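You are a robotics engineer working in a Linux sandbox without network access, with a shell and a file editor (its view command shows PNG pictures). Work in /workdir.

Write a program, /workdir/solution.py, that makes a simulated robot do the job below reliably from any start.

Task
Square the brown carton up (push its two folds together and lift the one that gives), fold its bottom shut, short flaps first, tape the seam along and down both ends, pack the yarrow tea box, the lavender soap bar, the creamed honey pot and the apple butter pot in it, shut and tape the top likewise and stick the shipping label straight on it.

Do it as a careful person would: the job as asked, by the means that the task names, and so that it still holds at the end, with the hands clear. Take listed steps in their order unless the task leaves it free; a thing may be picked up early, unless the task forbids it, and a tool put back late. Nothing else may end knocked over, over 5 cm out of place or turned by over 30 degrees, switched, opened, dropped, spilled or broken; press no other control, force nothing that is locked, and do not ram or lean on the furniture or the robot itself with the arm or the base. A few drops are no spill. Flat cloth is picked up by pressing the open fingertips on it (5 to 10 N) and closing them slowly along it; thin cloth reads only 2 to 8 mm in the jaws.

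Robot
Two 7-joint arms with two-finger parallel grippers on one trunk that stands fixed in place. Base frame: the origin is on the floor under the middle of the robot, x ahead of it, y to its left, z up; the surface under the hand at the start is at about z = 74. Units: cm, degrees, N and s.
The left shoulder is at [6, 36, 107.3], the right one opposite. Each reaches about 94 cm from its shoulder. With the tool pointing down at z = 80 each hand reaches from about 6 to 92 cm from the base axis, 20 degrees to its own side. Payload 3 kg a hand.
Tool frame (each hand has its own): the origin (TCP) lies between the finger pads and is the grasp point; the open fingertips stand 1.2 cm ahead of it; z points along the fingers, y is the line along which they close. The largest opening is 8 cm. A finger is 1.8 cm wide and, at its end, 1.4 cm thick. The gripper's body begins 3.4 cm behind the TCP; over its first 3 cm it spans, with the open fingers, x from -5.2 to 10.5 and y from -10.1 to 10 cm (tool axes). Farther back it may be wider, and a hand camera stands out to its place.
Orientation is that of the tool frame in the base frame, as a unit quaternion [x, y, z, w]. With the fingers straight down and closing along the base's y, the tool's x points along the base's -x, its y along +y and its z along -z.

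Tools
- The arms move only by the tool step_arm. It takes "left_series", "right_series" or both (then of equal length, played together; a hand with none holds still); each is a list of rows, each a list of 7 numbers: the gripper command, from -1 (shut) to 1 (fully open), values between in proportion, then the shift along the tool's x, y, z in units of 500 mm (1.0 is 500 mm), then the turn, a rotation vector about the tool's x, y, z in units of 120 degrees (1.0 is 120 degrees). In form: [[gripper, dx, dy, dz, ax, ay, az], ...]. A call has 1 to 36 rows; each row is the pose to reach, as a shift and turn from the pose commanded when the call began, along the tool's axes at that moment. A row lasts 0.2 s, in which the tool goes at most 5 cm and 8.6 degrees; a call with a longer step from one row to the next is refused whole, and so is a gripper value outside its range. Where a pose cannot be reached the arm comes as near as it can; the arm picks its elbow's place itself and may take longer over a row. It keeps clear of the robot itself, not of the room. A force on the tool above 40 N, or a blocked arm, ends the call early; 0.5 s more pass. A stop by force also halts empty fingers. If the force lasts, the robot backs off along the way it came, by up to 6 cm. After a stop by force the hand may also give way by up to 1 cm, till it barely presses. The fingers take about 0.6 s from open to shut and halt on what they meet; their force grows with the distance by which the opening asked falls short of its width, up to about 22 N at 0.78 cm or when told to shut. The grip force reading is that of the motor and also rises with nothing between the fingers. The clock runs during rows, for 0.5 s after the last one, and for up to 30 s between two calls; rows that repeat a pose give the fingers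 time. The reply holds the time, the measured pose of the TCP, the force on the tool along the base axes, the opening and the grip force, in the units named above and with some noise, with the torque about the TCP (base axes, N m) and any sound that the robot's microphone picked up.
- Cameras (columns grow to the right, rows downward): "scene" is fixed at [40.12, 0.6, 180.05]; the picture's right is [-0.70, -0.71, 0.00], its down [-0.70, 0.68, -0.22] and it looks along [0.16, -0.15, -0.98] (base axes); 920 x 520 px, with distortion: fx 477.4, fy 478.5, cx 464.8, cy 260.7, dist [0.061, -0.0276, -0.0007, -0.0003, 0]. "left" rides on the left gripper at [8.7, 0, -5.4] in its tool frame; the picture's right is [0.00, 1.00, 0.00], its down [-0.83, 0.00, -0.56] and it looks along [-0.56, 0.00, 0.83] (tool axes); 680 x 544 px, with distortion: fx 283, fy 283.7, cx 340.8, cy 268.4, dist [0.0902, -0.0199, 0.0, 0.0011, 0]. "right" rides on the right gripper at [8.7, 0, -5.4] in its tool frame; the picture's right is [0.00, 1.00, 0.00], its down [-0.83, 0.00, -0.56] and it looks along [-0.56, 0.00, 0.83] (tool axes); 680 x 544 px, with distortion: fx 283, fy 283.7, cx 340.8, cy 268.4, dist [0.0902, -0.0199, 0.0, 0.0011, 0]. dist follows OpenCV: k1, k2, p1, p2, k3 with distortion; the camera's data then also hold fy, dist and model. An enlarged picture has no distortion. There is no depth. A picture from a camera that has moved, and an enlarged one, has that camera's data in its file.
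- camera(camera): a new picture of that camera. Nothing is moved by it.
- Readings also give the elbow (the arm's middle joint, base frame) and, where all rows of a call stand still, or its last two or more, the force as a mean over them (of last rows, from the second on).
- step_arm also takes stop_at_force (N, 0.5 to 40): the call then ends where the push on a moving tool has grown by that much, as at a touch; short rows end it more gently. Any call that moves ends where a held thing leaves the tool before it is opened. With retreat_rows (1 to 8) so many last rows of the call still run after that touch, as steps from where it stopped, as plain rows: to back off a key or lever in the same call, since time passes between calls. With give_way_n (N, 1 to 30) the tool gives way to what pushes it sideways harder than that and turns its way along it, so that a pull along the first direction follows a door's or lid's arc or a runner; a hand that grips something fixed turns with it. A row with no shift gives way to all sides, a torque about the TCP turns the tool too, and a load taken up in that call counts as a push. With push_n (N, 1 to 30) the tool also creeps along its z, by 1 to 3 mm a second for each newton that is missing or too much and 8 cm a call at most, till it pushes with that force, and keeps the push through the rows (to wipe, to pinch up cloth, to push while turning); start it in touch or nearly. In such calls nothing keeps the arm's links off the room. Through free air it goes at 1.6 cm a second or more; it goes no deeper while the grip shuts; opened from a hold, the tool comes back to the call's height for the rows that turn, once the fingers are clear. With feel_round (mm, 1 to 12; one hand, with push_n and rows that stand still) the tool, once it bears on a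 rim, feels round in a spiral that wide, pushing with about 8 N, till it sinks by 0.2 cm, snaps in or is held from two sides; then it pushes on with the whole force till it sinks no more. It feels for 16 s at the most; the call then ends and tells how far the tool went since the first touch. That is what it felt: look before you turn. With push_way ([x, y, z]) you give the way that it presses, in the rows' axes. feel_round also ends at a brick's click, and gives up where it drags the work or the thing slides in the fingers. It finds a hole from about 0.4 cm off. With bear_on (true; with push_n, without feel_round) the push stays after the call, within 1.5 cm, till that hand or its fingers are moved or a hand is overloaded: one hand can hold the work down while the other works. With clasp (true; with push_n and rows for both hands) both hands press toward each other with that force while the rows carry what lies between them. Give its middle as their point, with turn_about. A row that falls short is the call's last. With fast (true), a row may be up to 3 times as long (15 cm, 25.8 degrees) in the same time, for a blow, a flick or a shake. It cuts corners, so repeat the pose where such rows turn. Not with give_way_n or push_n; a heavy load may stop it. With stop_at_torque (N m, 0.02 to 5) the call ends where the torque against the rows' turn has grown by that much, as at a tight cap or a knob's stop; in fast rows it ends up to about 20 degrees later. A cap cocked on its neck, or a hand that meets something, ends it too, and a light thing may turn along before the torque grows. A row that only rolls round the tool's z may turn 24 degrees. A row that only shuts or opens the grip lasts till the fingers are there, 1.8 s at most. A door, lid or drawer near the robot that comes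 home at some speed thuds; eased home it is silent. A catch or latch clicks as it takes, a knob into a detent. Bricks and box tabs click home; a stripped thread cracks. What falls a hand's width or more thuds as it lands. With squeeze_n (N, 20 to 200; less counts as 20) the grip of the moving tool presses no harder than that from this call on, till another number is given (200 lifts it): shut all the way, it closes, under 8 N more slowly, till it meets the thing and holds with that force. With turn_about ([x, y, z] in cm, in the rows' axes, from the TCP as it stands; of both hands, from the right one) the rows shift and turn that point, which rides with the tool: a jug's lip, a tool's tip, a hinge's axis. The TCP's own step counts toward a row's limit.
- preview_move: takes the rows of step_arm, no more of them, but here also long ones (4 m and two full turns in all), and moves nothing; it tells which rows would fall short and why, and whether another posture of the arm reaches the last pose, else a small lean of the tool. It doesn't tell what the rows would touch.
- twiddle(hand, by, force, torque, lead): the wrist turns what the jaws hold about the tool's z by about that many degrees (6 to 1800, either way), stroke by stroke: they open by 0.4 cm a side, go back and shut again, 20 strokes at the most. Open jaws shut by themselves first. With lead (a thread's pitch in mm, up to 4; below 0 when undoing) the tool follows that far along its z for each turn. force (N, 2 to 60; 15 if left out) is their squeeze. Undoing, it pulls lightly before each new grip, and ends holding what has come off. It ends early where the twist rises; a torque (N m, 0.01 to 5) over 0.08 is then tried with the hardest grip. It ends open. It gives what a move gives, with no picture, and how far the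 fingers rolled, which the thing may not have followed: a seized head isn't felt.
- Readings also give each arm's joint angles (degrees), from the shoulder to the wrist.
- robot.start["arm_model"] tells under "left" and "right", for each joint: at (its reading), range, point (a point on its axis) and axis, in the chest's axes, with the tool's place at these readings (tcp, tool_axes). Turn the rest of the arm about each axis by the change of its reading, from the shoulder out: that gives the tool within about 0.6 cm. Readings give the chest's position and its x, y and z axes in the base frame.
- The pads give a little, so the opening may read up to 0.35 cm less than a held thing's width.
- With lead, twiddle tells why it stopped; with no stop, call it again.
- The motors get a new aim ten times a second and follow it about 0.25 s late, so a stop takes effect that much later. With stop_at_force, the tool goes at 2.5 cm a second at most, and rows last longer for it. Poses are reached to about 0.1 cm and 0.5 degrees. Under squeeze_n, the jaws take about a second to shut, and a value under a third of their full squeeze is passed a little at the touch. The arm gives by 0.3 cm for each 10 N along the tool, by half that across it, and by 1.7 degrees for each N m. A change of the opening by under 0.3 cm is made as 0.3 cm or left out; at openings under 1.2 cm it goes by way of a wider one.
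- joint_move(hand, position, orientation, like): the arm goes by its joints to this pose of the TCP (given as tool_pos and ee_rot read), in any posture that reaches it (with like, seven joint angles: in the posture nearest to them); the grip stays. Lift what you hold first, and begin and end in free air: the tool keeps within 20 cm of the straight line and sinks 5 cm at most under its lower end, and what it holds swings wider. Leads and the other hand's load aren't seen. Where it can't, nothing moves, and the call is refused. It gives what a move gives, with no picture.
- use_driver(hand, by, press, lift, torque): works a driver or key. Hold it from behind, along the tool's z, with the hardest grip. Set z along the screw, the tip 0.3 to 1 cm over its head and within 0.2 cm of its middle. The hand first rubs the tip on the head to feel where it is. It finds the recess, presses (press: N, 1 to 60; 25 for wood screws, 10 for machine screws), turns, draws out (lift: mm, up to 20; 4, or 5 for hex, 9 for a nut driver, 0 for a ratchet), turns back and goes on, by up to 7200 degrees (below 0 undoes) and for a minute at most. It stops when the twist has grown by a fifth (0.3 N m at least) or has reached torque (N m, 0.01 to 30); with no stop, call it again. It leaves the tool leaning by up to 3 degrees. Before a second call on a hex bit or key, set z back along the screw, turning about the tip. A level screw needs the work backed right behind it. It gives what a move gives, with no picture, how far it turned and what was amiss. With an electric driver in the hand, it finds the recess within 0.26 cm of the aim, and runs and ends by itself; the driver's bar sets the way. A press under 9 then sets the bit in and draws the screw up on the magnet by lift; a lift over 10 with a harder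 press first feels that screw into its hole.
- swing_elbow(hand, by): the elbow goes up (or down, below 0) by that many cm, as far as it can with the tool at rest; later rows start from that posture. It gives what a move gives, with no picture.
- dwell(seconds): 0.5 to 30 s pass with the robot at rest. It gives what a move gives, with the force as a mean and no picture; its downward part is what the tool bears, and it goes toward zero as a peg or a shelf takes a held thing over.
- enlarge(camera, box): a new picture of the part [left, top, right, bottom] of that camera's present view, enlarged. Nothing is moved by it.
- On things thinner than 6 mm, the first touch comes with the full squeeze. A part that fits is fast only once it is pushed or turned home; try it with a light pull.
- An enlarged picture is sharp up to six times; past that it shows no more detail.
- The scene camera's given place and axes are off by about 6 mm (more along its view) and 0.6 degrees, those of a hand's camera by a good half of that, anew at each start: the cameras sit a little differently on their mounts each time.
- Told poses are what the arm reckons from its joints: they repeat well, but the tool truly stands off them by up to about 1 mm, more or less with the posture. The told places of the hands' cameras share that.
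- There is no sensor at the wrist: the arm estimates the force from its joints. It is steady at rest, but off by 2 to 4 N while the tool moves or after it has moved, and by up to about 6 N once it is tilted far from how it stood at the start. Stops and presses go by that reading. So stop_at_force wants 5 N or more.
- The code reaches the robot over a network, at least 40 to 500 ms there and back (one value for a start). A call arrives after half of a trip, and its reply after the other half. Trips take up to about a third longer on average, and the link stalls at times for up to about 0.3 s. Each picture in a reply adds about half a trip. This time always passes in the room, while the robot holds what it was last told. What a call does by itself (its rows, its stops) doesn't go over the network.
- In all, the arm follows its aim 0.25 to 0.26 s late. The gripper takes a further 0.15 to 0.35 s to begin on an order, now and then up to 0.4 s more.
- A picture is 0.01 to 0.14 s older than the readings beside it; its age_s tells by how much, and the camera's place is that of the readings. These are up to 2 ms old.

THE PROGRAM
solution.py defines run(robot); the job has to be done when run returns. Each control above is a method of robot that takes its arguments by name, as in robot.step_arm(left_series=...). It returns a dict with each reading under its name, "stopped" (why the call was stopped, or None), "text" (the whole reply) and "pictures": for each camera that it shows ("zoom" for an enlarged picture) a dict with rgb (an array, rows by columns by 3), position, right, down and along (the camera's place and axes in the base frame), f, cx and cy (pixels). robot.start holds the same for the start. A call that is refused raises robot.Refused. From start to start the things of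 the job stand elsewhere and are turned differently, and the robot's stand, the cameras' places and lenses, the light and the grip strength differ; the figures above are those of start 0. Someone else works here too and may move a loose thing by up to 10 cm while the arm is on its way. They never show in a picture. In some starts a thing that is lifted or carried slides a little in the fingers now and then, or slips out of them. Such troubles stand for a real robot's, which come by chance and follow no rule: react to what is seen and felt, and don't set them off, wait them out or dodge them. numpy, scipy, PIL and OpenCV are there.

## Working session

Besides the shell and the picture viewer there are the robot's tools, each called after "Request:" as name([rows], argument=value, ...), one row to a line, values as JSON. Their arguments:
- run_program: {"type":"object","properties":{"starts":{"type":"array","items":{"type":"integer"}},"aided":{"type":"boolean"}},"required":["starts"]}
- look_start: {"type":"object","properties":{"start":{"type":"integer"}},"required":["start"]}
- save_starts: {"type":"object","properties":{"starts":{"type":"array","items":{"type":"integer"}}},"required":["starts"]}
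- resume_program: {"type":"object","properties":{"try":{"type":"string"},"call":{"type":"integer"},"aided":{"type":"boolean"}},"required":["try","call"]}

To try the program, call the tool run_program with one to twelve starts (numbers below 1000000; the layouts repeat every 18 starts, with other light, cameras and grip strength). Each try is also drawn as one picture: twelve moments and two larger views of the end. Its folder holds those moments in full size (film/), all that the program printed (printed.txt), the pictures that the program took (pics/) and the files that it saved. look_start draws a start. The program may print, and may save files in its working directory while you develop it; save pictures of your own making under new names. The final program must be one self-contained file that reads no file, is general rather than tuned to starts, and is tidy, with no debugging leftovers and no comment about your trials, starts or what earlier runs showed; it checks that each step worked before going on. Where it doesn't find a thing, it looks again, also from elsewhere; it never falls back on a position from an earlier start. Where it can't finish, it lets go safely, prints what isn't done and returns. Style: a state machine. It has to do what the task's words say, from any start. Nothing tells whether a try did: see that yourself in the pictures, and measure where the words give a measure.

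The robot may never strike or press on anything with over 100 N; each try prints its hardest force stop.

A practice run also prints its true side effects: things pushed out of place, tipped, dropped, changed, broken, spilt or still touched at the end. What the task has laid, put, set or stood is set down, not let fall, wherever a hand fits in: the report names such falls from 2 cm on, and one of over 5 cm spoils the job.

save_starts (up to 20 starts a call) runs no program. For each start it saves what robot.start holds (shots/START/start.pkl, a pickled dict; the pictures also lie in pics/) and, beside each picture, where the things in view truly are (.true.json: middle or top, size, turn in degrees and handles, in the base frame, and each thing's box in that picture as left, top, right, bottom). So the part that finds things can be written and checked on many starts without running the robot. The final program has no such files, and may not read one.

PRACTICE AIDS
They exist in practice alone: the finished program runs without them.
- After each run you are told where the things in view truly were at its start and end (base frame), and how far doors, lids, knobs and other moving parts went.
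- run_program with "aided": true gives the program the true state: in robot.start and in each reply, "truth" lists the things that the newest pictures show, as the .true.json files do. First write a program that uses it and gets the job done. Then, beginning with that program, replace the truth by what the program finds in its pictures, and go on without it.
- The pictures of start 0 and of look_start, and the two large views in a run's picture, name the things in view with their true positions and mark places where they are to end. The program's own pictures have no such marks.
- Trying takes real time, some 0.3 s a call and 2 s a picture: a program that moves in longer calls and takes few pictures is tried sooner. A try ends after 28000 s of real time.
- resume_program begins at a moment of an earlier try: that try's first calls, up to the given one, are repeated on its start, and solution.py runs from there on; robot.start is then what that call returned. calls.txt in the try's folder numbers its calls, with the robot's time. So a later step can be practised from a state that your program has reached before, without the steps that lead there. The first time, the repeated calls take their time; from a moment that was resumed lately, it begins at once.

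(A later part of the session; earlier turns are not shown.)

View /workdir/dev/m0.jpg

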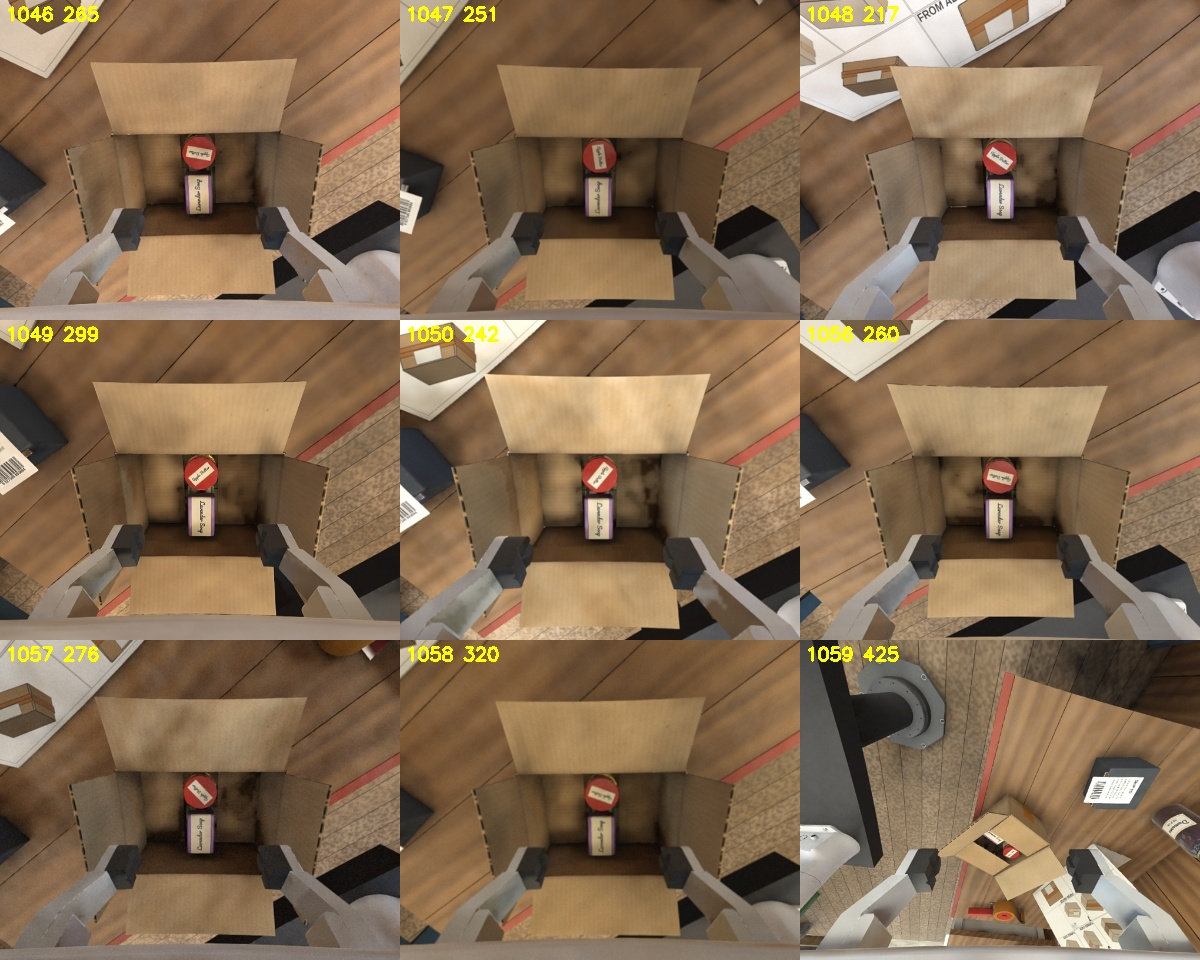

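Request:
run_program(starts=[1044,1045,1051,1052,1053,1054,1055,1060,1061])

```text
start 1044: the program ran to its end; ended at 984 s after 395 calls; force stops 0; side effects: none; picture: runs/080_start1044/film.png
truly, at the start (base frame, cm): brown carton middle [56.9, -22.1, 74.2], turned -96.0 degrees; yarrow tea box middle [64.2, -1.0, 75.8], turned -124.0 degrees; brown carton inside top [52.4, -21.6, 82.8], turned -96.0 degrees; lavender soap bar middle [62.2, 12.1, 75.3], turned -72.0 degrees; creamed honey pot middle [52.8, 21.3, 76.0], turned 30.0 degrees; apple butter pot middle [45.0, -3.5, 76.0], turned 113.0 degrees; shipping label middle [77.0, 5.0, 81.5], turned -57.0 degrees; brown carton back wall middle [55.0, -39.0, 75.2], turned to 178.0 degrees (shut 90.0, open 0.0); brown carton left wall middle [57.3, -18.6, 74.9], turned to 2.0 degrees (shut 90.0, open 0.0); brown carton back bottom flap middle [45.7, -38.0, 75.2], turned to 0.0 degrees (shut 90.0, open 0.0); brown carton front bottom flap middle [47.5, -21.1, 74.2], turned to 0.0 degrees (shut 90.0, open 0.0); brown carton back top flap middle [64.3, -40.0, 75.2], turned to 0.0 degrees (shut 90.0, open 0.0); brown carton left bottom flap middle [48.3, -17.6, 74.9], turned to 0.0 degrees (shut 90.0, open 0.0); label feeder middle [79.2, 6.4, 77.7], turned -57.0 degrees; brown carton front top flap middle [66.2, -23.1, 74.2], turned to 0.0 degrees (shut 90.0, open 0.0); brown carton left top flap middle [66.2, -19.6, 74.9], turned to 0.0 degrees (shut 90.0, open 0.0)
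truly, at the end (base frame, cm): brown carton middle [52.0, -15.7, 79.2], turned 22.0 degrees; shipping label middle [54.6, -19.4, 84.5], turned -68.0 degrees; brown carton back top flap middle [57.1, -27.7, 84.3], turned to 90.0 degrees (shut 90.0, open 0.0); brown carton left top flap middle [48.0, -26.6, 83.8], turned to 92.2 degrees (shut 90.0, open 0.0); brown carton back wall middle [58.7, -31.7, 79.2], turned to 91.2 degrees (shut 90.0, open 0.0); red tape gun middle [60.4, -69.7, 76.9], turned 10.0 degrees; brown carton left wall middle [44.0, -28.3, 79.2], turned to 88.8 degrees (shut 90.0, open 0.0); brown carton front top flap middle [53.6, -19.8, 84.3], turned to 90.3 degrees (shut 90.0, open 0.0); brown carton right top flap middle [62.7, -20.9, 83.9], turned to 90.7 degrees (shut 90.0, open 0.0)
truly, parts that move: brown carton back wall turns from 90 (shut) to 0 (open) degrees: 178 at the start, 45 to 178 on the way, 91.2 at the end; brown carton left wall turns from 90 (shut) to 0 (open) degrees: 2 at the start, 2 to 135 on the way, 88.8 at the end; brown carton back bottom flap turns from 90 (shut) to 0 (open) degrees: 0 at the start, -120.1 to 90.3 on the way, 90 at the end; brown carton front bottom flap turns from 90 (shut) to 0 (open) degrees: 0 at the start, -120.4 to 90.5 on the way, 90 at the end; brown carton back top flap turns from 90 (shut) to 0 (open) degrees: 0 at the start, -113.6 to 90.3 on the way, 90 at the end; brown carton left bottom flap turns from 90 (shut) to 0 (open) degrees: 0 at the start, 0 to 147.9 on the way, 89.7 at the end; brown carton front top flap turns from 90 (shut) to 0 (open) degrees: 0 at the start, -122.7 to 90.4 on the way, 90.3 at the end; brown carton left top flap turns from 90 (shut) to 0 (open) degrees: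 0 at the start, -0.4 to 152.5 on the way, 92.2 at the end
make_room: the fingers came down on something

start 1045: the program ran to its end; ended at 1299 s after 512 calls; force stops 0; side effects: none; picture: runs/080_start1045/film.png
truly, at the start (base frame, cm): brown carton middle [51.5, -18.8, 74.2], turned -82.0 degrees; yarrow tea box middle [70.3, -6.6, 75.8], turned 137.0 degrees; brown carton inside top [47.1, -19.4, 82.8], turned -82.0 degrees; lavender soap bar middle [57.5, 16.4, 75.3], turned -48.0 degrees; creamed honey pot middle [46.9, 6.4, 76.0], turned -151.0 degrees; apple butter pot middle [44.4, 19.4, 76.0], turned -18.0 degrees; shipping label middle [74.9, 18.7, 81.5], turned -59.0 degrees; brown carton left wall middle [51.0, -15.3, 74.9], turned to 2.0 degrees (shut 90.0, open 0.0); brown carton front top flap middle [60.8, -17.4, 74.2], turned to 0.0 degrees (shut 90.0, open 0.0); brown carton left top flap middle [59.9, -14.0, 74.9], turned to 0.0 degrees (shut 90.0, open 0.0); brown carton back wall middle [54.0, -35.6, 75.2], turned to 178.0 degrees (shut 90.0, open 0.0); brown carton back top flap middle [63.3, -34.2, 75.2], turned to 0.0 degrees (shut 90.0, open 0.0); brown carton left bottom flap middle [42.1, -16.6, 74.9], turned to 0.0 degrees (shut 90.0, open 0.0); brown carton front bottom flap middle [42.2, -20.2, 74.2], turned to 0.0 degrees (shut 90.0, open 0.0); brown carton back bottom flap middle [44.7, -37.0, 75.2], turned to 0.0 degrees (shut 90.0, open 0.0); label feeder middle [77.1, 20.0, 77.7], turned -59.0 degrees
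truly, at the end (base frame, cm): brown carton middle [47.0, -15.7, 79.2], turned 51.0 degrees; yarrow tea box middle [51.3, -19.2, 76.2], turned 141.0 degrees; brown carton inside top [53.7, -21.2, 74.8], turned 51.0 degrees; lavender soap bar middle [56.1, -23.2, 78.2], turned 141.0 degrees; creamed honey pot middle [46.9, 6.4, 76.0], turned -151.0 degrees; apple butter pot middle [44.4, 19.4, 76.0], turned -18.0 degrees; shipping label middle [74.9, 18.7, 81.5], turned -59.0 degrees; brown carton left top flap middle [46.1, -30.6, 88.2], turned to -0.0 degrees (shut 90.0, open 0.0); brown carton back top flap middle [63.8, -29.2, 85.4], turned to -75.3 degrees (shut 90.0, open 0.0); red tape gun middle [60.3, -59.6, 76.9], turned 11.0 degrees; brown carton left wall middle [46.1, -30.6, 79.2], turned to 89.3 degrees (shut 90.0, open 0.0); brown carton right top flap middle [61.4, -11.7, 88.2], turned to 0.0 degrees (shut 90.0, open 0.0); label feeder middle [77.1, 20.0, 77.7], turned -59.0 degrees; brown carton back wall middle [60.5, -26.6, 79.2], turned to 90.7 degrees (shut 90.0, open 0.0); brown carton front top flap middle [43.8, -13.2, 85.8], turned to -69.1 degrees (shut 90.0, open 0.0)
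truly, parts that move: brown carton left wall turns from 90 (shut) to 0 (open) degrees: 2 at the start, 2 to 135 on the way, 89.3 at the end; brown carton front top flap turns from 90 (shut) to 0 (open) degrees: 0 at the start, -117.3 to 1.2 on the way, -69.1 at the end; brown carton left top flap turns from 90 (shut) to 0 (open) degrees: 0 at the start, 0 to 0 on the way, -0 at the end; brown carton back wall turns from 90 (shut) to 0 (open) degrees: 178 at the start, 45 to 178 on the way, 90.7 at the end; brown carton back top flap turns from 90 (shut) to 0 (open) degrees: 0 at the start, -127.2 to 1 on the way, -75.3 at the end; brown carton left bottom flap turns from 90 (shut) to 0 (open) degrees: 0 at the start, 0 to 147.5 on the way, 89.9 at the end; brown carton front bottom flap turns from 90 (shut) to 0 (open) degrees: 0 at the start, -119.8 to 90.3 on the way, 90.2 at the end; brown carton back bottom flap turns from 90 (shut) to 0 (open) degrees: 0 at the start, -120.9 to 90.3 on the way, 90 at the end
pack: the lavender soap bar is not in sight
recover: the lavender soap bar is not in sight
recover: the lavender soap bar is not in sight
recover: the lavender soap bar is not in sight
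recover: the lavender soap bar is not in sight
recover: the lavender soap bar is not in sight
recover: the lavender soap bar is not in sight
recover: the lavender soap bar is not in sight
recover: the lavender soap bar is not in sight
recover: the lavender soap bar is not in sight
recover: the lavender soap bar is not in sight
recover: the lavender soap bar is not in sight
recover: the lavender soap bar is not in sight
recover: the lavender soap bar is not in sight
recover: the lavender soap bar is not in sight
recover: the lavender soap bar is not in sight
recover: the lavender soap bar is not in sight
recover: the lavender soap bar is not in sight
recover: the lavender soap bar is not in sight
recover: the lavender soap bar is not in sight
recover: the lavender soap bar is not in sight
recover: the lavender soap bar is not in sight
recover: the lavender soap bar is not in sight
recover: the lavender soap bar is not in sight
recover: the lavender soap bar is not in sight
Not done: packing the lavender soap bar
Not done: packing the creamed honey pot
Not done: packing the apple butter pot
Not done: shutting and taping its top
Not done: sticking the label on straight

start 1051: the program ran to its end; ended at 961 s after 368 calls; force stops 0; side effects: none; picture: runs/080_start1051/film.png
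truly, at the start (base frame, cm): brown carton middle [61.9, -14.5, 74.2], turned -79.0 degrees; yarrow tea box middle [61.1, 4.5, 75.8], turned -18.0 degrees; brown carton inside top [57.5, -15.4, 82.8], turned -79.0 degrees; lavender soap bar middle [54.3, 19.5, 75.3], turned -151.0 degrees; creamed honey pot middle [50.4, 9.7, 76.0], turned 20.0 degrees; apple butter pot middle [72.5, 7.0, 76.0], turned -38.0 degrees; shipping label middle [82.2, 20.4, 81.5], turned -97.0 degrees; brown carton back bottom flap middle [56.0, -33.0, 75.2], turned to 0.0 degrees (shut 90.0, open 0.0); brown carton front bottom flap middle [52.7, -16.3, 74.2], turned to 0.0 degrees (shut 90.0, open 0.0); brown carton left bottom flap middle [52.4, -12.8, 74.9], turned to 0.0 degrees (shut 90.0, open 0.0); brown carton back wall middle [65.2, -31.2, 75.2], turned to 178.0 degrees (shut 90.0, open 0.0); brown carton left wall middle [61.2, -11.0, 74.9], turned to 2.0 degrees (shut 90.0, open 0.0); label feeder middle [84.8, 20.1, 77.7], turned -97.0 degrees; brown carton left top flap middle [70.0, -9.3, 74.9], turned to 0.0 degrees (shut 90.0, open 0.0); brown carton back top flap middle [74.4, -29.3, 75.2], turned to 0.0 degrees (shut 90.0, open 0.0); brown carton front top flap middle [71.1, -12.7, 74.2], turned to 0.0 degrees (shut 90.0, open 0.0)
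truly, at the end (base frame, cm): brown carton middle [53.6, -16.0, 79.2], turned 22.0 degrees; shipping label middle [56.0, -19.6, 84.5], turned -68.0 degrees; brown carton back top flap middle [58.7, -28.0, 84.3], turned to 90.1 degrees (shut 90.0, open 0.0); brown carton left top flap middle [49.6, -26.9, 83.9], turned to 90.3 degrees (shut 90.0, open 0.0); red tape gun middle [65.3, -59.5, 76.9], turned 10.0 degrees; brown carton back wall middle [60.3, -32.0, 79.2], turned to 91.0 degrees (shut 90.0, open 0.0); brown carton left wall middle [45.6, -28.6, 79.2], turned to 89.0 degrees (shut 90.0, open 0.0); brown carton front top flap middle [55.2, -20.0, 84.3], turned to 90.3 degrees (shut 90.0, open 0.0); brown carton right top flap middle [64.3, -21.1, 83.9], turned to 90.0 degrees (shut 90.0, open 0.0)
truly, parts that move: brown carton back bottom flap turns from 90 (shut) to 0 (open) degrees: 0 at the start, -117.7 to 90.3 on the way, 90 at the end; brown carton front bottom flap turns from 90 (shut) to 0 (open) degrees: 0 at the start, -116.8 to 90.3 on the way, 90 at the end; brown carton left bottom flap turns from 90 (shut) to 0 (open) degrees: 0 at the start, 0 to 149.4 on the way, 89.7 at the end; brown carton back wall turns from 90 (shut) to 0 (open) degrees: 178 at the start, 45 to 178 on the way, 91 at the end; brown carton left wall turns from 90 (shut) to 0 (open) degrees: 2 at the start, 2 to 135 on the way, 89 at the end; brown carton left top flap turns from 90 (shut) to 0 (open) degrees: 0 at the start, 0 to 149.6 on the way, 90.3 at the end; brown carton back top flap turns from 90 (shut) to 0 (open) degrees: 0 at the start, -126.8 to 90.3 on the way, 90.1 at the end; brown carton front top flap turns from 90 (shut) to 0 (open) degrees: 0 at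 the start, -117.1 to 90.3 on the way, 90.3 at the end

start 1052: the program ran to its end; ended at 1016 s after 395 calls; force stops 0; side effects: none; picture: runs/080_start1052/film.png
truly, at the start (base frame, cm): brown carton middle [56.8, -24.2, 74.2], turned -90.0 degrees; yarrow tea box middle [56.6, -6.0, 75.8], turned 133.0 degrees; brown carton inside top [52.4, -24.2, 82.8], turned -90.0 degrees; lavender soap bar middle [57.3, 4.5, 75.3], turned 158.0 degrees; creamed honey pot middle [40.0, 3.2, 76.0], turned 143.0 degrees; apple butter pot middle [58.0, 20.8, 76.0], turned -142.0 degrees; shipping label middle [73.0, 8.0, 81.5], turned -90.0 degrees; label feeder middle [75.6, 8.0, 77.7], turned -90.0 degrees; brown carton back wall middle [56.9, -41.2, 75.2], turned to 178.0 degrees (shut 90.0, open 0.0); brown carton back top flap middle [66.2, -41.2, 75.2], turned to 0.0 degrees (shut 90.0, open 0.0); brown carton back bottom flap middle [47.5, -41.2, 75.2], turned to 0.0 degrees (shut 90.0, open 0.0); brown carton left wall middle [56.8, -20.7, 74.9], turned to 2.0 degrees (shut 90.0, open 0.0); brown carton front top flap middle [66.2, -24.2, 74.2], turned to 0.0 degrees (shut 90.0, open 0.0); brown carton front bottom flap middle [47.4, -24.2, 74.2], turned to 0.0 degrees (shut 90.0, open 0.0); brown carton left top flap middle [65.8, -20.7, 74.9], turned to 0.0 degrees (shut 90.0, open 0.0); brown carton left bottom flap middle [47.8, -20.7, 74.9], turned to 0.0 degrees (shut 90.0, open 0.0)
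truly, at the end (base frame, cm): brown carton middle [48.3, -19.9, 79.2], turned 21.0 degrees; shipping label middle [50.3, -23.8, 84.5], turned -69.0 degrees; brown carton back top flap middle [53.2, -32.0, 84.3], turned to 90.2 degrees (shut 90.0, open 0.0); brown carton back wall middle [54.7, -36.1, 79.2], turned to 91.0 degrees (shut 90.0, open 0.0); brown carton left top flap middle [44.1, -30.7, 83.7], turned to 93.4 degrees (shut 90.0, open 0.0); brown carton right top flap middle [58.9, -25.3, 83.8], turned to 91.4 degrees (shut 90.0, open 0.0); brown carton front top flap middle [49.8, -24.0, 84.3], turned to 90.4 degrees (shut 90.0, open 0.0); red tape gun middle [60.1, -69.6, 76.9], turned 10.0 degrees; brown carton left wall middle [40.1, -32.3, 79.2], turned to 89.0 degrees (shut 90.0, open 0.0); label feeder middle [75.6, 8.0, 77.7], turned -90.0 degrees; brown carton right wall middle [62.9, -23.7, 79.2], turned to 89.0 degrees (shut 90.0, open 0.0)
truly, parts that move: brown carton back wall turns from 90 (shut) to 0 (open) degrees: 178 at the start, 45 to 178 on the way, 91 at the end; brown carton back top flap turns from 90 (shut) to 0 (open) degrees: 0 at the start, -127.6 to 90.4 on the way, 90.2 at the end; brown carton back bottom flap turns from 90 (shut) to 0 (open) degrees: 0 at the start, -120.7 to 90.4 on the way, 90 at the end; brown carton left wall turns from 90 (shut) to 0 (open) degrees: 2 at the start, 2 to 135 on the way, 89 at the end; brown carton front top flap turns from 90 (shut) to 0 (open) degrees: 0 at the start, -116.1 to 90.4 on the way, 90.4 at the end; brown carton front bottom flap turns from 90 (shut) to 0 (open) degrees: 0 at the start, -116 to 90.4 on the way, 90 at the end; brown carton left top flap turns from 90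 (shut) to 0 (open) degrees: 0 at the start, 0 to 154.3 on the way, 93.4 at the end; brown carton left bottom flap turns from 90 (shut) to 0 (open) degrees: 0 at the start, 0 to 149.4 on the way, 89.7 at the end
pack: the fingers missed their hold

start 1053: the program ran to its end; ended at 920 s after 369 calls; force stops 0; side effects: none; picture: runs/080_start1053/film.png
truly, at the start (base frame, cm): brown carton middle [64.8, -23.2, 74.2], turned -110.0 degrees; yarrow tea box middle [56.3, 25.2, 75.8], turned 164.0 degrees; brown carton inside top [60.7, -21.6, 82.8], turned -110.0 degrees; lavender soap bar middle [50.9, 3.1, 75.3], turned 53.0 degrees; creamed honey pot middle [61.9, 9.6, 76.0], turned -7.0 degrees; apple butter pot middle [67.7, 19.1, 76.0], turned -129.0 degrees; shipping label middle [78.2, 6.3, 81.5], turned -92.0 degrees; brown carton front bottom flap middle [56.0, -19.9, 74.2], turned to 0.0 degrees (shut 90.0, open 0.0); brown carton left bottom flap middle [57.6, -16.8, 74.9], turned to 0.0 degrees (shut 90.0, open 0.0); brown carton left wall middle [66.1, -19.9, 74.9], turned to 2.0 degrees (shut 90.0, open 0.0); brown carton back bottom flap middle [50.1, -35.8, 75.2], turned to 0.0 degrees (shut 90.0, open 0.0); brown carton back wall middle [58.9, -39.1, 75.2], turned to 178.0 degrees (shut 90.0, open 0.0); brown carton left top flap middle [74.5, -23.1, 74.9], turned to 0.0 degrees (shut 90.0, open 0.0); brown carton front top flap middle [73.6, -26.5, 74.2], turned to 0.0 degrees (shut 90.0, open 0.0); brown carton back top flap middle [67.7, -42.4, 75.2], turned to 0.0 degrees (shut 90.0, open 0.0); label feeder middle [80.8, 6.2, 77.7], turned -92.0 degrees
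truly, at the end (base frame, cm): brown carton middle [53.0, -15.9, 79.2], turned 22.0 degrees; shipping label middle [55.1, -19.9, 84.5], turned -68.0 degrees; brown carton back top flap middle [58.2, -27.9, 84.3], turned to 90.1 degrees (shut 90.0, open 0.0); brown carton left top flap middle [49.1, -26.7, 83.8], turned to 91.2 degrees (shut 90.0, open 0.0); brown carton back wall middle [59.8, -31.9, 79.2], turned to 91.3 degrees (shut 90.0, open 0.0); red tape gun middle [65.4, -64.6, 76.9], turned 10.0 degrees; brown carton left wall middle [45.1, -28.4, 79.2], turned to 88.7 degrees (shut 90.0, open 0.0); brown carton front top flap middle [54.6, -19.9, 84.3], turned to 90.3 degrees (shut 90.0, open 0.0); brown carton right top flap middle [63.8, -21.1, 83.9], turned to 90.1 degrees (shut 90.0, open 0.0)
truly, parts that move: brown carton front bottom flap turns from 90 (shut) to 0 (open) degrees: 0 at the start, -119.1 to 90.4 on the way, 90 at the end; brown carton left bottom flap turns from 90 (shut) to 0 (open) degrees: 0 at the start, 0 to 149.4 on the way, 89.7 at the end; brown carton left wall turns from 90 (shut) to 0 (open) degrees: 2 at the start, 2 to 135 on the way, 88.7 at the end; brown carton back bottom flap turns from 90 (shut) to 0 (open) degrees: 0 at the start, -121.2 to 90.3 on the way, 90 at the end; brown carton back wall turns from 90 (shut) to 0 (open) degrees: 178 at the start, 45 to 178 on the way, 91.3 at the end; brown carton left top flap turns from 90 (shut) to 0 (open) degrees: 0 at the start, -1.3 to 150.9 on the way, 91.2 at the end; brown carton front top flap turns from 90 (shut) to 0 (open) degrees: 0 at the start, -116.1 to 90.3 on the way, 90.3 at the end; brown carton back top flap turns from 90 (shut) to 0 (open) degrees: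 0 at the start, -126.5 to 90.3 on the way, 90.1 at the end

start 1054: the program ran to its end; ended at 896 s after 354 calls; force stops 0; side effects: none; picture: runs/080_start1054/film.png
truly, at the start (base frame, cm): brown carton middle [51.9, -9.3, 74.2], turned -76.0 degrees; yarrow tea box middle [66.7, 28.5, 75.8], turned 173.0 degrees; brown carton inside top [47.5, -10.5, 82.8], turned -76.0 degrees; lavender soap bar middle [58.1, 17.7, 75.3], turned -165.0 degrees; creamed honey pot middle [44.5, 11.7, 76.0], turned -168.0 degrees; apple butter pot middle [46.5, 28.1, 76.0], turned 136.0 degrees; shipping label middle [77.3, 21.2, 81.5], turned -92.0 degrees; brown carton back wall middle [56.1, -25.8, 75.2], turned to 178.0 degrees (shut 90.0, open 0.0); brown carton back top flap middle [65.2, -23.5, 75.2], turned to 0.0 degrees (shut 90.0, open 0.0); brown carton back bottom flap middle [47.0, -28.1, 75.2], turned to 0.0 degrees (shut 90.0, open 0.0); brown carton front top flap middle [60.9, -7.0, 74.2], turned to 0.0 degrees (shut 90.0, open 0.0); brown carton left wall middle [51.0, -5.9, 74.9], turned to 2.0 degrees (shut 90.0, open 0.0); brown carton left top flap middle [59.7, -3.7, 74.9], turned to 0.0 degrees (shut 90.0, open 0.0); brown carton front bottom flap middle [42.8, -11.7, 74.2], turned to 0.0 degrees (shut 90.0, open 0.0); brown carton left bottom flap middle [42.3, -8.2, 74.9], turned to 0.0 degrees (shut 90.0, open 0.0); carton leaflet middle [89.2, -14.9, 87.3], turned -81.0 degrees
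truly, at the end (base frame, cm): brown carton middle [55.9, -12.0, 79.2], turned 22.0 degrees; shipping label middle [58.2, -15.9, 84.5], turned -69.0 degrees; red tape gun middle [60.3, -54.4, 76.9], turned 10.0 degrees; brown carton back top flap middle [60.8, -24.1, 84.3], turned to 90.2 degrees (shut 90.0, open 0.0); brown carton left top flap middle [51.8, -22.9, 83.8], turned to 91.2 degrees (shut 90.0, open 0.0); brown carton back wall middle [62.4, -28.1, 79.2], turned to 90.6 degrees (shut 90.0, open 0.0); label feeder middle [79.9, 21.2, 77.7], turned -92.0 degrees; brown carton left wall middle [47.8, -24.5, 79.2], turned to 89.4 degrees (shut 90.0, open 0.0)
truly, parts that move: brown carton back wall turns from 90 (shut) to 0 (open) degrees: 178 at the start, 45 to 178 on the way, 90.6 at the end; brown carton back top flap turns from 90 (shut) to 0 (open) degrees: 0 at the start, -125 to 90.4 on the way, 90.2 at the end; brown carton back bottom flap turns from 90 (shut) to 0 (open) degrees: 0 at the start, -119.9 to 90.3 on the way, 90 at the end; brown carton front top flap turns from 90 (shut) to 0 (open) degrees: 0 at the start, -116.3 to 90.3 on the way, 90.3 at the end; brown carton left wall turns from 90 (shut) to 0 (open) degrees: 2 at the start, 2 to 135 on the way, 89.4 at the end; brown carton left top flap turns from 90 (shut) to 0 (open) degrees: 0 at the start, -0.9 to 151 on the way, 91.2 at the end; brown carton front bottom flap turns from 90 (shut) to 0 (open) degrees: 0 at the start, -121.9 to 90.4 on the way, 90 at the end; brown carton left bottom flap turns from 90 (shut) to 0 (open) degrees: 0 at the start, 0 to 149 on the way, 89.7 at the end

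start 1055: the program ran to its end; ended at 833 s after 394 calls; force stops 0; side effects: none; picture: runs/080_start1055/film.png
truly, at the start (base frame, cm): brown carton middle [58.7, -9.7, 74.2], turned -85.0 degrees; yarrow tea box middle [61.8, 33.3, 75.8], turned 178.0 degrees; brown carton inside top [54.3, -10.1, 82.8], turned -85.0 degrees; lavender soap bar middle [71.1, 12.4, 75.3], turned 124.0 degrees; creamed honey pot middle [52.0, 14.6, 76.0], turned 72.0 degrees; apple butter pot middle [50.4, 30.9, 76.0], turned 98.0 degrees; shipping label middle [85.3, 16.8, 81.5], turned -74.0 degrees; brown carton back wall middle [60.1, -26.7, 75.2], turned to 178.0 degrees (shut 90.0, open 0.0); brown carton back top flap middle [69.4, -25.9, 75.2], turned to 0.0 degrees (shut 90.0, open 0.0); brown carton back bottom flap middle [50.7, -27.4, 75.2], turned to 0.0 degrees (shut 90.0, open 0.0); brown carton front top flap middle [68.1, -9.0, 74.2], turned to 0.0 degrees (shut 90.0, open 0.0); brown carton left wall middle [58.4, -6.2, 74.9], turned to 2.0 degrees (shut 90.0, open 0.0); brown carton left top flap middle [67.4, -5.5, 74.9], turned to 0.0 degrees (shut 90.0, open 0.0); brown carton front bottom flap middle [49.4, -10.5, 74.2], turned to 0.0 degrees (shut 90.0, open 0.0); brown carton left bottom flap middle [49.5, -7.0, 74.9], turned to 0.0 degrees (shut 90.0, open 0.0); carton leaflet middle [92.3, -14.6, 87.3], turned -84.0 degrees
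truly, at the end (base frame, cm): brown carton middle [60.1, -6.8, 87.6], turned -160.0 degrees; yarrow tea box middle [61.8, 33.3, 75.8], turned 178.0 degrees; brown carton inside top [63.1, -15.0, 92.1], turned -160.0 degrees; lavender soap bar middle [70.7, 20.0, 75.3], turned 124.0 degrees; creamed honey pot middle [52.0, 14.6, 76.0], turned 72.0 degrees; apple butter pot middle [50.4, 30.9, 76.0], turned 98.0 degrees; shipping label middle [85.3, 16.8, 81.5], turned -74.0 degrees; brown carton front bottom flap middle [61.1, -9.5, 95.9], turned to 41.6 degrees (shut 90.0, open 0.0); brown carton back bottom flap middle [64.4, -20.7, 96.0], turned to 41.4 degrees (shut 90.0, open 0.0); red tape gun middle [65.4, -54.6, 76.9], turned 10.0 degrees; brown carton back wall middle [65.4, -23.4, 87.6], turned to 92.3 degrees (shut 90.0, open 0.0); brown carton right bottom flap middle [55.4, -17.9, 92.2], turned to 91.4 degrees (shut 90.0, open 0.0); brown carton left bottom flap middle [70.1, -12.3, 92.4], turned to 88.9 degrees (shut 90.0, open 0.0); brown carton right wall middle [51.3, -19.2, 87.6], turned to 87.7 degrees (shut 90.0, open 0.0); brown carton front top flap middle [60.1, -6.8, 78.3], turned to 0.1 degrees (shut 90.0, open 0.0); brown carton left wall middle [74.2, -11.0, 87.6], turned to 87.7 degrees (shut 90.0, open 0.0)
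truly, parts that move: brown carton back wall turns from 90 (shut) to 0 (open) degrees: 178 at the start, 45 to 178 on the way, 92.3 at the end; brown carton back top flap turns from 90 (shut) to 0 (open) degrees: 0 at the start, 0 to 1.7 on the way, 1.2 at the end; brown carton back bottom flap turns from 90 (shut) to 0 (open) degrees: 0 at the start, -121 to 89.9 on the way, 41.4 at the end; brown carton front top flap turns from 90 (shut) to 0 (open) degrees: 0 at the start, -0.1 to 0.8 on the way, 0.1 at the end; brown carton left wall turns from 90 (shut) to 0 (open) degrees: 2 at the start, 2 to 135 on the way, 87.7 at the end; brown carton left top flap turns from 90 (shut) to 0 (open) degrees: 0 at the start, 0 to 0.3 on the way, 0.3 at the end; brown carton front bottom flap turns from 90 (shut) to 0 (open) degrees: 0 at the start, -121 to 90 on the way, 41.6 at the end; brown carton left bottom flap turns from 90 (shut) to 0 (open) degrees: 0 at the start, 0 to 147.1 on the way, 88.9 at the end
tape: the leaflet is in the way
tape: the carton is not in sight
recover: the carton is not in sight
recover: the carton is not in sight
recover: the carton is not in sight
recover: the carton is not in sight
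recover: the carton is not in sight
recover: the carton is not in sight
recover: the carton is not in sight
recover: the carton is not in sight
recover: the carton is not in sight
recover: the carton is not in sight
recover: the carton is not in sight
recover: the carton is not in sight
recover: the carton is not in sight
recover: the carton is not in sight
recover: the carton is not in sight
recover: the carton is not in sight
recover: the carton is not in sight
recover: the carton is not in sight
recover: the carton is not in sight
recover: the carton is not in sight
recover: the carton is not in sight
recover: the carton is not in sight
recover: the carton is not in sight
recover: the carton is not in sight
Not done: shutting and taping its bottom
Not done: packing the yarrow tea box
Not done: packing the lavender soap bar
Not done: packing the creamed honey pot
Not done: packing the apple butter pot
Not done: shutting and taping its top
Not done: sticking the label on straight

start 1060: the program ran to its end; ended at 1105 s after 411 calls; force stops 0; side effects: none; picture: runs/080_start1060/film.png
truly, at the start (base frame, cm): brown carton middle [55.4, -15.6, 74.2], turned -78.0 degrees; yarrow tea box middle [63.7, 15.7, 75.8], turned 102.0 degrees; brown carton inside top [51.0, -16.5, 82.8], turned -78.0 degrees; lavender soap bar middle [54.1, 30.2, 75.3], turned 110.0 degrees; creamed honey pot middle [52.0, 15.5, 76.0], turned 108.0 degrees; apple butter pot middle [47.5, 5.2, 76.0], turned -79.0 degrees; shipping label middle [83.3, 17.6, 81.5], turned -61.0 degrees; brown carton left bottom flap middle [45.8, -14.0, 74.9], turned to 0.0 degrees (shut 90.0, open 0.0); brown carton left wall middle [54.7, -12.2, 74.9], turned to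 2.0 degrees (shut 90.0, open 0.0); brown carton front bottom flap middle [46.2, -17.5, 74.2], turned to 0.0 degrees (shut 90.0, open 0.0); brown carton left top flap middle [63.5, -10.3, 74.9], turned to 0.0 degrees (shut 90.0, open 0.0); brown carton front top flap middle [64.6, -13.7, 74.2], turned to 0.0 degrees (shut 90.0, open 0.0); brown carton back bottom flap middle [49.7, -34.2, 75.2], turned to 0.0 degrees (shut 90.0, open 0.0); brown carton back wall middle [58.8, -32.3, 75.2], turned to 178.0 degrees (shut 90.0, open 0.0); brown carton back top flap middle [68.0, -30.3, 75.2], turned to 0.0 degrees (shut 90.0, open 0.0); label feeder middle [85.6, 18.8, 77.7], turned -61.0 degrees
truly, at the end (base frame, cm): brown carton middle [53.4, -15.9, 79.2], turned 20.0 degrees; shipping label middle [54.7, -19.9, 84.5], turned -70.0 degrees; brown carton back top flap middle [57.9, -28.1, 84.3], turned to 90.1 degrees (shut 90.0, open 0.0); brown carton left top flap middle [49.0, -26.8, 83.9], turned to 90.2 degrees (shut 90.0, open 0.0); red tape gun middle [65.4, -59.5, 76.9], turned 10.0 degrees; brown carton back wall middle [59.4, -32.1, 79.2], turned to 89.9 degrees (shut 90.0, open 0.0); brown carton left wall middle [45.0, -28.3, 79.2], turned to 90.1 degrees (shut 90.0, open 0.0); brown carton front top flap middle [54.9, -19.9, 84.3], turned to 90.3 degrees (shut 90.0, open 0.0); brown carton right top flap middle [63.7, -21.2, 83.9], turned to 90.7 degrees (shut 90.0, open 0.0)
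truly, parts that move: brown carton left bottom flap turns from 90 (shut) to 0 (open) degrees: 0 at the start, 0 to 149.9 on the way, 89.7 at the end; brown carton left wall turns from 90 (shut) to 0 (open) degrees: 2 at the start, 2 to 135 on the way, 90.1 at the end; brown carton front bottom flap turns from 90 (shut) to 0 (open) degrees: 0 at the start, -120.6 to 90.3 on the way, 90 at the end; brown carton left top flap turns from 90 (shut) to 0 (open) degrees: 0 at the start, -1.5 to 148.9 on the way, 90.2 at the end; brown carton front top flap turns from 90 (shut) to 0 (open) degrees: 0 at the start, -116 to 90.3 on the way, 90.3 at the end; brown carton back bottom flap turns from 90 (shut) to 0 (open) degrees: 0 at the start, -120.9 to 90.3 on the way, 90 at the end; brown carton back wall turns from 90 (shut) to 0 (open) degrees: 178 at the start, 45 to 178 on the way, 89.9 at the end; brown carton back top flap turns from 90 (shut) to 0 (open) degrees: 0 at the start, -127.6 to 90.3 on the way, 90.1 at the end
pack: the fingers missed their hold
pack: the apple butter pot is in the way
make_room: the carton is in the way

start 1061: the program ran to its end; ended at 992 s after 357 calls; force stops 0; side effects: none; picture: runs/080_start1061/film.png
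truly, at the start (base frame, cm): brown carton middle [55.4, -20.5, 74.2], turned -72.0 degrees; yarrow tea box middle [54.6, 3.3, 75.8], turned 146.0 degrees; brown carton inside top [51.2, -21.9, 82.8], turned -72.0 degrees; lavender soap bar middle [52.6, 15.3, 75.3], turned 149.0 degrees; creamed honey pot middle [37.8, 7.0, 76.0], turned -73.0 degrees; apple butter pot middle [52.6, 24.6, 76.0], turned -83.0 degrees; shipping label middle [73.6, 12.8, 81.5], turned -121.0 degrees; brown carton back wall middle [60.6, -36.7, 75.2], turned to 178.0 degrees (shut 90.0, open 0.0); brown carton back top flap middle [69.6, -33.8, 75.2], turned to 0.0 degrees (shut 90.0, open 0.0); brown carton front top flap middle [64.4, -17.7, 74.2], turned to 0.0 degrees (shut 90.0, open 0.0); brown carton left wall middle [54.4, -17.2, 74.9], turned to 2.0 degrees (shut 90.0, open 0.0); brown carton left top flap middle [62.9, -14.4, 74.9], turned to 0.0 degrees (shut 90.0, open 0.0); brown carton back bottom flap middle [51.7, -39.6, 75.2], turned to 0.0 degrees (shut 90.0, open 0.0); brown carton front bottom flap middle [46.5, -23.4, 74.2], turned to 0.0 degrees (shut 90.0, open 0.0); brown carton left bottom flap middle [45.8, -19.9, 74.9], turned to 0.0 degrees (shut 90.0, open 0.0); carton leaflet middle [89.6, -23.4, 87.3], turned -97.0 degrees
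truly, at the end (base frame, cm): brown carton middle [51.4, -15.4, 79.2], turned 21.0 degrees; shipping label middle [54.5, -19.1, 84.5], turned -70.0 degrees; brown carton back top flap middle [56.3, -27.5, 84.3], turned to 90.0 degrees (shut 90.0, open 0.0); red tape gun middle [55.4, -64.6, 76.9], turned 11.0 degrees; brown carton left top flap middle [47.3, -26.3, 83.9], turned to 90.8 degrees (shut 90.0, open 0.0); brown carton back wall middle [57.8, -31.6, 79.2], turned to 90.7 degrees (shut 90.0, open 0.0); label feeder middle [75.8, 11.5, 77.7], turned -121.0 degrees; brown carton left wall middle [43.3, -27.9, 79.2], turned to 89.3 degrees (shut 90.0, open 0.0); brown carton front top flap middle [53.0, -19.5, 84.3], turned to 90.3 degrees (shut 90.0, open 0.0); brown carton right top flap middle [62.0, -20.7, 83.9], turned to 90.4 degrees (shut 90.0, open 0.0)
truly, parts that move: brown carton back wall turns from 90 (shut) to 0 (open) degrees: 178 at the start, 45 to 178 on the way, 90.7 at the end; brown carton back top flap turns from 90 (shut) to 0 (open) degrees: 0 at the start, -116.7 to 90.3 on the way, 90 at the end; brown carton front top flap turns from 90 (shut) to 0 (open) degrees: 0 at the start, -117.3 to 90.3 on the way, 90.3 at the end; brown carton left wall turns from 90 (shut) to 0 (open) degrees: 2 at the start, 2 to 135 on the way, 89.3 at the end; brown carton left top flap turns from 90 (shut) to 0 (open) degrees: 0 at the start, -1.5 to 150.1 on the way, 90.8 at the end; brown carton back bottom flap turns from 90 (shut) to 0 (open) degrees: 0 at the start, -118.7 to 90.3 on the way, 90 at the end; brown carton front bottom flap turns from 90 (shut) to 0 (open) degrees: 0 at the start, -116.7 to 90.3 on the way, 90 at the end; brown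 carton left bottom flap turns from 90 (shut) to 0 (open) degrees: 0 at the start, 0 to 146.7 on the way, 89.7 at the end
```

```bash
cd /workdir; cat src/3_vision.py
```

```text
# -------------------------------------------------------------------------------------------- vision

BALL_SURFACE = unit(np.array([point for point in product((-1, 0, 1), repeat=3) if any(point)], float))
BINS = 8
COARSE, FINE = 1.1, 0.3
LENGTHS = ("x", "y", "foot")
PALM_IN_VIEW = 0.77  # the tangent of the angle under the camera's axis from which its own gripper fills the picture


def balanced(rgb, clear):
    """The picture in Lab colours, with the cast and brightness that give its wood and card their usual brown."""
    red, green, blue = np.moveaxis(rgb, -1, 0)
    brown = clear & (red > 1.12 * green) & (red < 1.7 * green) & (green > 1.12 * blue)
    gain = np.float32([0.57, 0.44, 0.31]) / np.median(rgb[brown], 0) if brown.mean() > 0.05 else 1
    return cv2.cvtColor(np.minimum(cv2.GaussianBlur(rgb, (0, 0), 0.9) * gain, 1), cv2.COLOR_RGB2Lab)


def widened(image, size):
    return cv2.dilate(image, np.ones((size, size)))


def colour_masks(lab):
    light, a, b = np.moveaxis(lab, -1, 0)
    hue, chroma = np.degrees(np.arctan2(b, a)), np.hypot(a, b)
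    vividness = chroma / (light + 16)
    gold = (hue < 110) & (vividness > np.where(hue > 71, 0.5, 0.58)) & (hue > 63)
    return {"brown": (hue > 52) & (hue < 92) & (chroma > 7),
            "red": (hue > 10) & (hue < 50) & (chroma > 18),
            "green": (hue > 108) & (hue < 185) & (chroma > 9),
            "purple": (hue > -90) & (hue < 15) & (chroma > 8),
            "white": (light > 57) & (chroma < 19),
            "orange": (hue > 50) & (hue < 90) & (vividness > 0.5),
            "yellow": np.where(light > 57, (chroma < 19) | (hue > 80), gold)}


class View:
    """A hand camera's picture without distortion, with its colours, its edges and the parts that the robot covers."""

    def __init__(self, picture, mount, robot_balls):
        self.mount = mount
        axes = np.column_stack([picture[way] for way in ("right", "down", "along")])
        self.told = Pose(np.array(picture["position"]), axes)
        self.lens = np.array([[picture["f"], 0, picture["cx"]], [0, picture["fy"], picture["cy"]], [0, 0, 1]])
        taken = picture["rgb"].astype(np.float32) / 255
        rgb, inside = (cv2.undistort(image, self.lens, np.array(picture["dist"]))
                       for image in (taken, np.ones(taken.shape[:2], np.uint8)))
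        inside[int(picture["cy"] + PALM_IN_VIEW * picture["fy"]):] = 0
        for ball in robot_balls:
            pixels, depth = self.project(ball[:3] + 1.15 * ball[3] * BALL_SURFACE)
            if depth.min() > 0.5:
                cv2.fillConvexPoly(inside, cv2.convexHull(pixels.astype(np.int32)), 0)
        self.clear = cv2.erode(inside, np.ones((9, 9)), borderValue=0) > 0
        self.lab = balanced(rgb, self.clear)
        self.colours = colour_masks(self.lab)
        across, down = (cv2.Sobel(self.lab, -1, *way) * np.float32([1, 1.5, 1.5]) / 8 for way in ((1, 0), (0, 1)))
        pairs = (across, across), (across, down), (down, down)
        self.tensor = np.dstack([(a * b).sum(2) * self.clear for a, b in pairs])
        edges = [self.merit(self.strength(self.tensor, np.float32(heading(180 * i / BINS)))) for i in range(BINS)]
        edges = [np.uint8(255 * edge) for edge in edges]
        self.near_edges = {grain: np.array([cv2.GaussianBlur(widened(edge, size), (0, 0), size / 4) for edge in edges])
                           for grain, size in ((COARSE, 7), (FINE, 3))}

    @property
    def camera(self):
        tilt = Rotation.from_rotvec(self.mount[3:], degrees=True).as_matrix()
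        return Pose(self.told.p + self.told.R @ self.mount[:3], self.told.R @ tilt)

    def project(self, points):
        camera = self.camera
        seen = ((points - camera.p).reshape(-1, 3) @ (camera.R @ self.lens.T)).reshape(points.shape)
        return seen[..., :2] / np.maximum(seen[..., 2:], 0.1), seen[..., 2]

    def on_level(self, pixels, z):
        rays = np.c_[pixels, np.ones(len(pixels))] @ np.linalg.inv(self.lens).T @ self.camera.R.T
        return self.camera.p + rays * (z - self.camera.p[2]) / np.minimum(rays[:, 2:], -0.05)

    def index(self, pixels):
        return tuple(np.clip(pixels[..., 1 - i] + 0.5, 0, self.clear.shape[i] - 1).astype(int) for i in (0, 1))

    def sees(self, points, blocks):
        seen, eye = self.clear[self.index(self.project(points)[0])], self.camera.p
        for block in blocks:
            seen[seen] = ~block.hides(eye, points[seen])
        return seen

    def across(self, points, ways):
        """The pixels of the points of an edge, the way across the edge there, and the pixels to a cm."""
        pixels, depth = self.project(points)
        along = self.project(points + 0.1 * ways)[0] - pixels + 1e-9
        return pixels, unit(along[..., ::-1] * [1, -1]), self.lens[0, 0] / np.maximum(depth, 0.1)

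    @staticmethod
    def strength(tensor, normal):
        """How sharply the colour changes across this way, less what it changes along it."""
        a, b = normal[..., 0], normal[..., 1]
        across = tensor[..., 0] * a * a + 2 * tensor[..., 1] * a * b + tensor[..., 2] * b * b
        return np.sqrt(np.maximum(across - 4 * (tensor[..., 0] + tensor[..., 2] - across), 0))

    @staticmethod
    def merit(strength):
        return np.clip((strength - 0.5) / (strength + 1.0) * 1.3, 0, 1)

    def nearest_edges(self, points, ways, reach):
        """For each point, the best edge of the picture within reach: its pixel, the way across it and its merit."""
        pixels, normals, scale = self.across(points, ways)
        shares = np.linspace(-1, 1, 21)
        spans = normals * (reach * scale + 1)[:, None]
        line = (pixels[:, None] + shares[:, None] * spans[:, None]).astype(np.float32)
        strength = self.strength(cv2.remap(self.tensor, line, None, cv2.INTER_LINEAR), normals[:, None])
        peak = (strength[:, 1:-1] >= strength[:, :-2]) & (strength[:, 1:-1] > strength[:, 2:])
        merit = self.merit(strength[:, 1:-1]) * peak * (1 - 0.7 * shares[1:-1] ** 2)
        return line[np.arange(len(line)), merit.argmax(1) + 1], normals, merit.max(1)

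    def shows(self, colour, points, spread, blocks):
        """Which of the points are in sight and have this colour within so many pixels."""
        shown = widened(np.uint8(self.colours[colour] & self.clear), spread)[self.index(self.project(points)[0])] > 0
        shown[shown] = self.sees(points[shown], blocks)
        return shown


def matches(thing, views, others, reach):
    """For each view that shows the thing: which of its edge points are in sight, and the picture's edges near them."""
    points, ways = thing.edges()
    for view in views:
        seen = view.sees(points, thing.shapes() + others)
        if seen.any():
            yield view, seen, *view.nearest_edges(points[seen], ways[seen], reach)


def merits(thing, views, others, reach=0.15):
    return np.concatenate([[], *(match[-1] for match in matches(thing, views, others, reach))])


def support(thing, views, others, reach=0.15):
    return (merits(thing, views, others, reach) - 0.25).sum()


def refine(things, views, others, reaches=(0.6, 0.3, 0.15), mounts=()):
    """Moves the things, and the cameras on the given mounts, until their edges lie on the pictures' edges."""
    for reach in reaches:
        found = [list(matches(thing, views, others + shapes_of(dict(enumerate(things)), [index]), reach))
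                 for index, thing in enumerate(things)]
        start = np.array(mounts)

        def changed(change):
            values = iter(change)
            for mount, was in zip(mounts, start):
                mount[:] = was + [next(values) for _ in was]
            return [replace(thing, **{name: getattr(thing, name) + next(values) * (1 if name in LENGTHS else 6)
                                      for name in thing.FITTED + thing.ANGLES}) for thing in things]

        def misses(change):
            parts = [change, 3 * (start.ravel() + change[:start.size])]
            for thing, own in zip(changed(change), found):
                points = thing.edges()[0]
                parts += [((view.project(points[seen])[0] - pixels) * normals).sum(1) * merit
                          for view, seen, pixels, normals, merit in own]
            return np.concatenate(parts)

        count = start.size + sum(len(thing.FITTED + thing.ANGLES) for thing in things)
        things = changed(least_squares(misses, np.zeros(count), loss="soft_l1", f_scale=0.3 + 2 * reach, max_nfev=4).x)
    return things


def candidates(guess, views, others, far, wide, grain):
    """The places and turns, within these bounds of the guess, where the thing's colour and edges agree best with
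    the views, as (score, thing), best first."""
    grid = guess.place + [(x, y, 0) for x, y in product(steps(-far[0], far[0], grain), steps(-far[1], far[1], grain))]
    (points, ways), (colour, spots), shapes = guess.edges(), guess.tint(), guess.shapes()
    in_sight = [np.flatnonzero(~np.any([block.hides(view.camera.p, points) for block in shapes], 0)) for view in views]
    ranked = []
    for yaw in steps(-wide, wide, 70 * grain / np.linalg.norm((points - guess.place)[:, :2], axis=1).max()):
        R = turn(Z, yaw)
        probes = grid[:, None] + (spots - guess.place) @ R.T
        places = grid[np.max([view.shows(colour, probes, 7, others) for view in views], 0).mean(1) > 0.5]
        score = np.zeros(len(places))
        for view, seen in zip(views, in_sight):
            some = seen[::1 + len(seen) // 70]
            pixels, normals, _ = view.across(places[:, None] + (points[some] - guess.place) @ R.T, ways[some] @ R.T)
            bins = np.rint(np.arctan2(normals[..., 1], normals[..., 0]) / np.pi * BINS).astype(int) % BINS
            rows, columns = view.index(pixels)
            score += ((view.near_edges[grain][bins, rows, columns] / 255 - 0.3) * view.clear[rows, columns]).mean(1)
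        ranked += [(score[i], guess.put(places[i], yaw=guess.yaw + yaw)) for i in np.argsort(-score)[:50]]
    return sorted(ranked, key=lambda entry: -entry[0])


def distinct(ranked, count):
    best = []
    for _, thing in ranked:
        if len(best) < count and not any(thing.is_near(other, 1.6, 15, 360) for other in best):
            best.append(thing)
    return best


def is_in_sight(thing, views, others):
    """Whether a view from near by would show all of the thing."""
    spots = thing.tint()[1]
    return any(view.sees(spots, others).all() and view.project(spots)[1].max() < 45 for view in views)


def is_there(thing, views, others, reach=0.15):
    """Whether enough of the thing is in sight, with its colour and its edges, and no other is known to be there."""
    colour, spots = thing.tint()
    if any(block.distance(spots).mean() < 0.5 for block in others):
        return False
    tinted = np.max([view.shows(colour, spots, 3, others) for view in views], 0)
    merit = merits(thing, views, others, reach)
    return tinted.mean() > 0.45 and len(merit) >= 12 and merit.mean() > thing.PLAIN


def settle(thing, views, others, angles):
    """Fits the thing, from the best value of each of the named angles on; one that does not show stays as it is."""
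    for name in angles:
        thing = max([thing, *thing.variants(name)], key=lambda variant: support(variant, views, others, 0.5)
                    - min(0.5 * abs(getattr(variant, name) - getattr(thing, name)), 8))
    return refine([thing], views, others)[0]


def locate(guess, views, others, far=(12, 12), wide=30, reach=0.15, angles=()):
    """The thing as the views show it, or None."""
    wide *= "yaw" in guess.FITTED
    rough = distinct(candidates(guess, views, others, far, wide, COARSE), 12)
    close = [entry for start in rough for entry in candidates(start, views, others, (0.9, 0.9), min(wide, 8), FINE)[:1]]
    close.sort(key=lambda entry: -entry[0])
    fits = [settle(start, views, others, angles) for start in [guess] + distinct(close, 3)]
    fits = [fit for fit in fits if is_there(fit, views, others, reach)]
    return max(fits, key=lambda fit: support(fit, views, others, reach), default=None)


def tape_shows(carton, views):
    """Whether tape lies along the carton's seam and runs down both of its ends."""
    seam = carton.spots(steps(-11, 11, 2), [0], carton.lid)
    ends = [np.array([carton.at(end * (LENGTH / 2 + CARD), 0, carton.lid - down) for down in (1, 2, 3)])
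            for end in (1, -1)]
    return all(np.max([view.shows("orange", spots, 3, carton.blocks()) for view in views], 0).mean() > 0.9
               for spots in (seam, *ends))


def find_bench(views):
    """The bench, from the red strip along its front edge."""
    pieces = []
    for view in views:
        labels = cv2.connectedComponents((view.colours["red"] & view.clear).astype(np.uint8))[1]
        for label in np.flatnonzero(np.bincount(labels.ravel())[1:] > 300) + 1:
            pieces.append(view.on_level(np.argwhere(labels == label)[:, ::-1], TABLE))
    pieces = [points for points in pieces if np.ptp(points[:, 1]) > 8 * np.std(points[:, 0]) + 3]
    if not pieces:
        return None
    line = np.median(max(pieces, key=lambda points: np.ptp(points[:, 1]))[:, 0])
    points = np.vstack(pieces)
    points = points[np.abs(points[:, 0] - line) < 2]
    return Bench(line - 1.3, np.percentile(points[:, 1], 99.8), 0)


def shapes_of(things, but=()):
    return [block for name, thing in things.items() if name not in (BENCH, *but) for block in thing.shapes()]


def search_bench(name, bench, views, others, reach=0.15):
    """Looks for a thing all over the bench."""
    x, y = bench.x + 28, -20
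    if name in KINDS:
        return locate(Good(x, y, 0, name), views, others, (27, 65), 90, reach)
    guess, far, wide = {LEAFLET: (Leaflet(x + 14, y, 0), (16, 35), 35),
                        GUN: (Gun(x, y, 0), (26, 65), 180),
                        FEEDER: (Feeder(x + 8, y, 0), (20, 65), 90),
                        CARTON: (Carton(x - 4, y, -90), (16, 30), 45)}[name]
    return locate(guess, views, others, far, wide, reach)


def survey(views, mounts):
    """Finds the things on the bench, and with their help how the cameras sit on their mounts."""
    things = {}
    for reach in (0.6, 0.15):
        bench, guesses, things = find_bench(views), things, {}
        if bench is None:
            return {}
        for name in (LEAFLET, GUN, FEEDER, TEA, SOAP, APPLE, HONEY, CARTON):
            others = shapes_of(things)
            thing = name in guesses and locate(guesses[name], views, others, (2, 2), 10)
            thing = thing or search_bench(name, bench, views, others, reach)
            if thing:
                things[name] = thing
        fits = refine(list(things.values()), views, [], (0.9, 0.6, 0.4, 0.25, 0.15), list(mounts.values()))
        things = dict(zip(things, fits))
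    return {**things, BENCH: bench}
```

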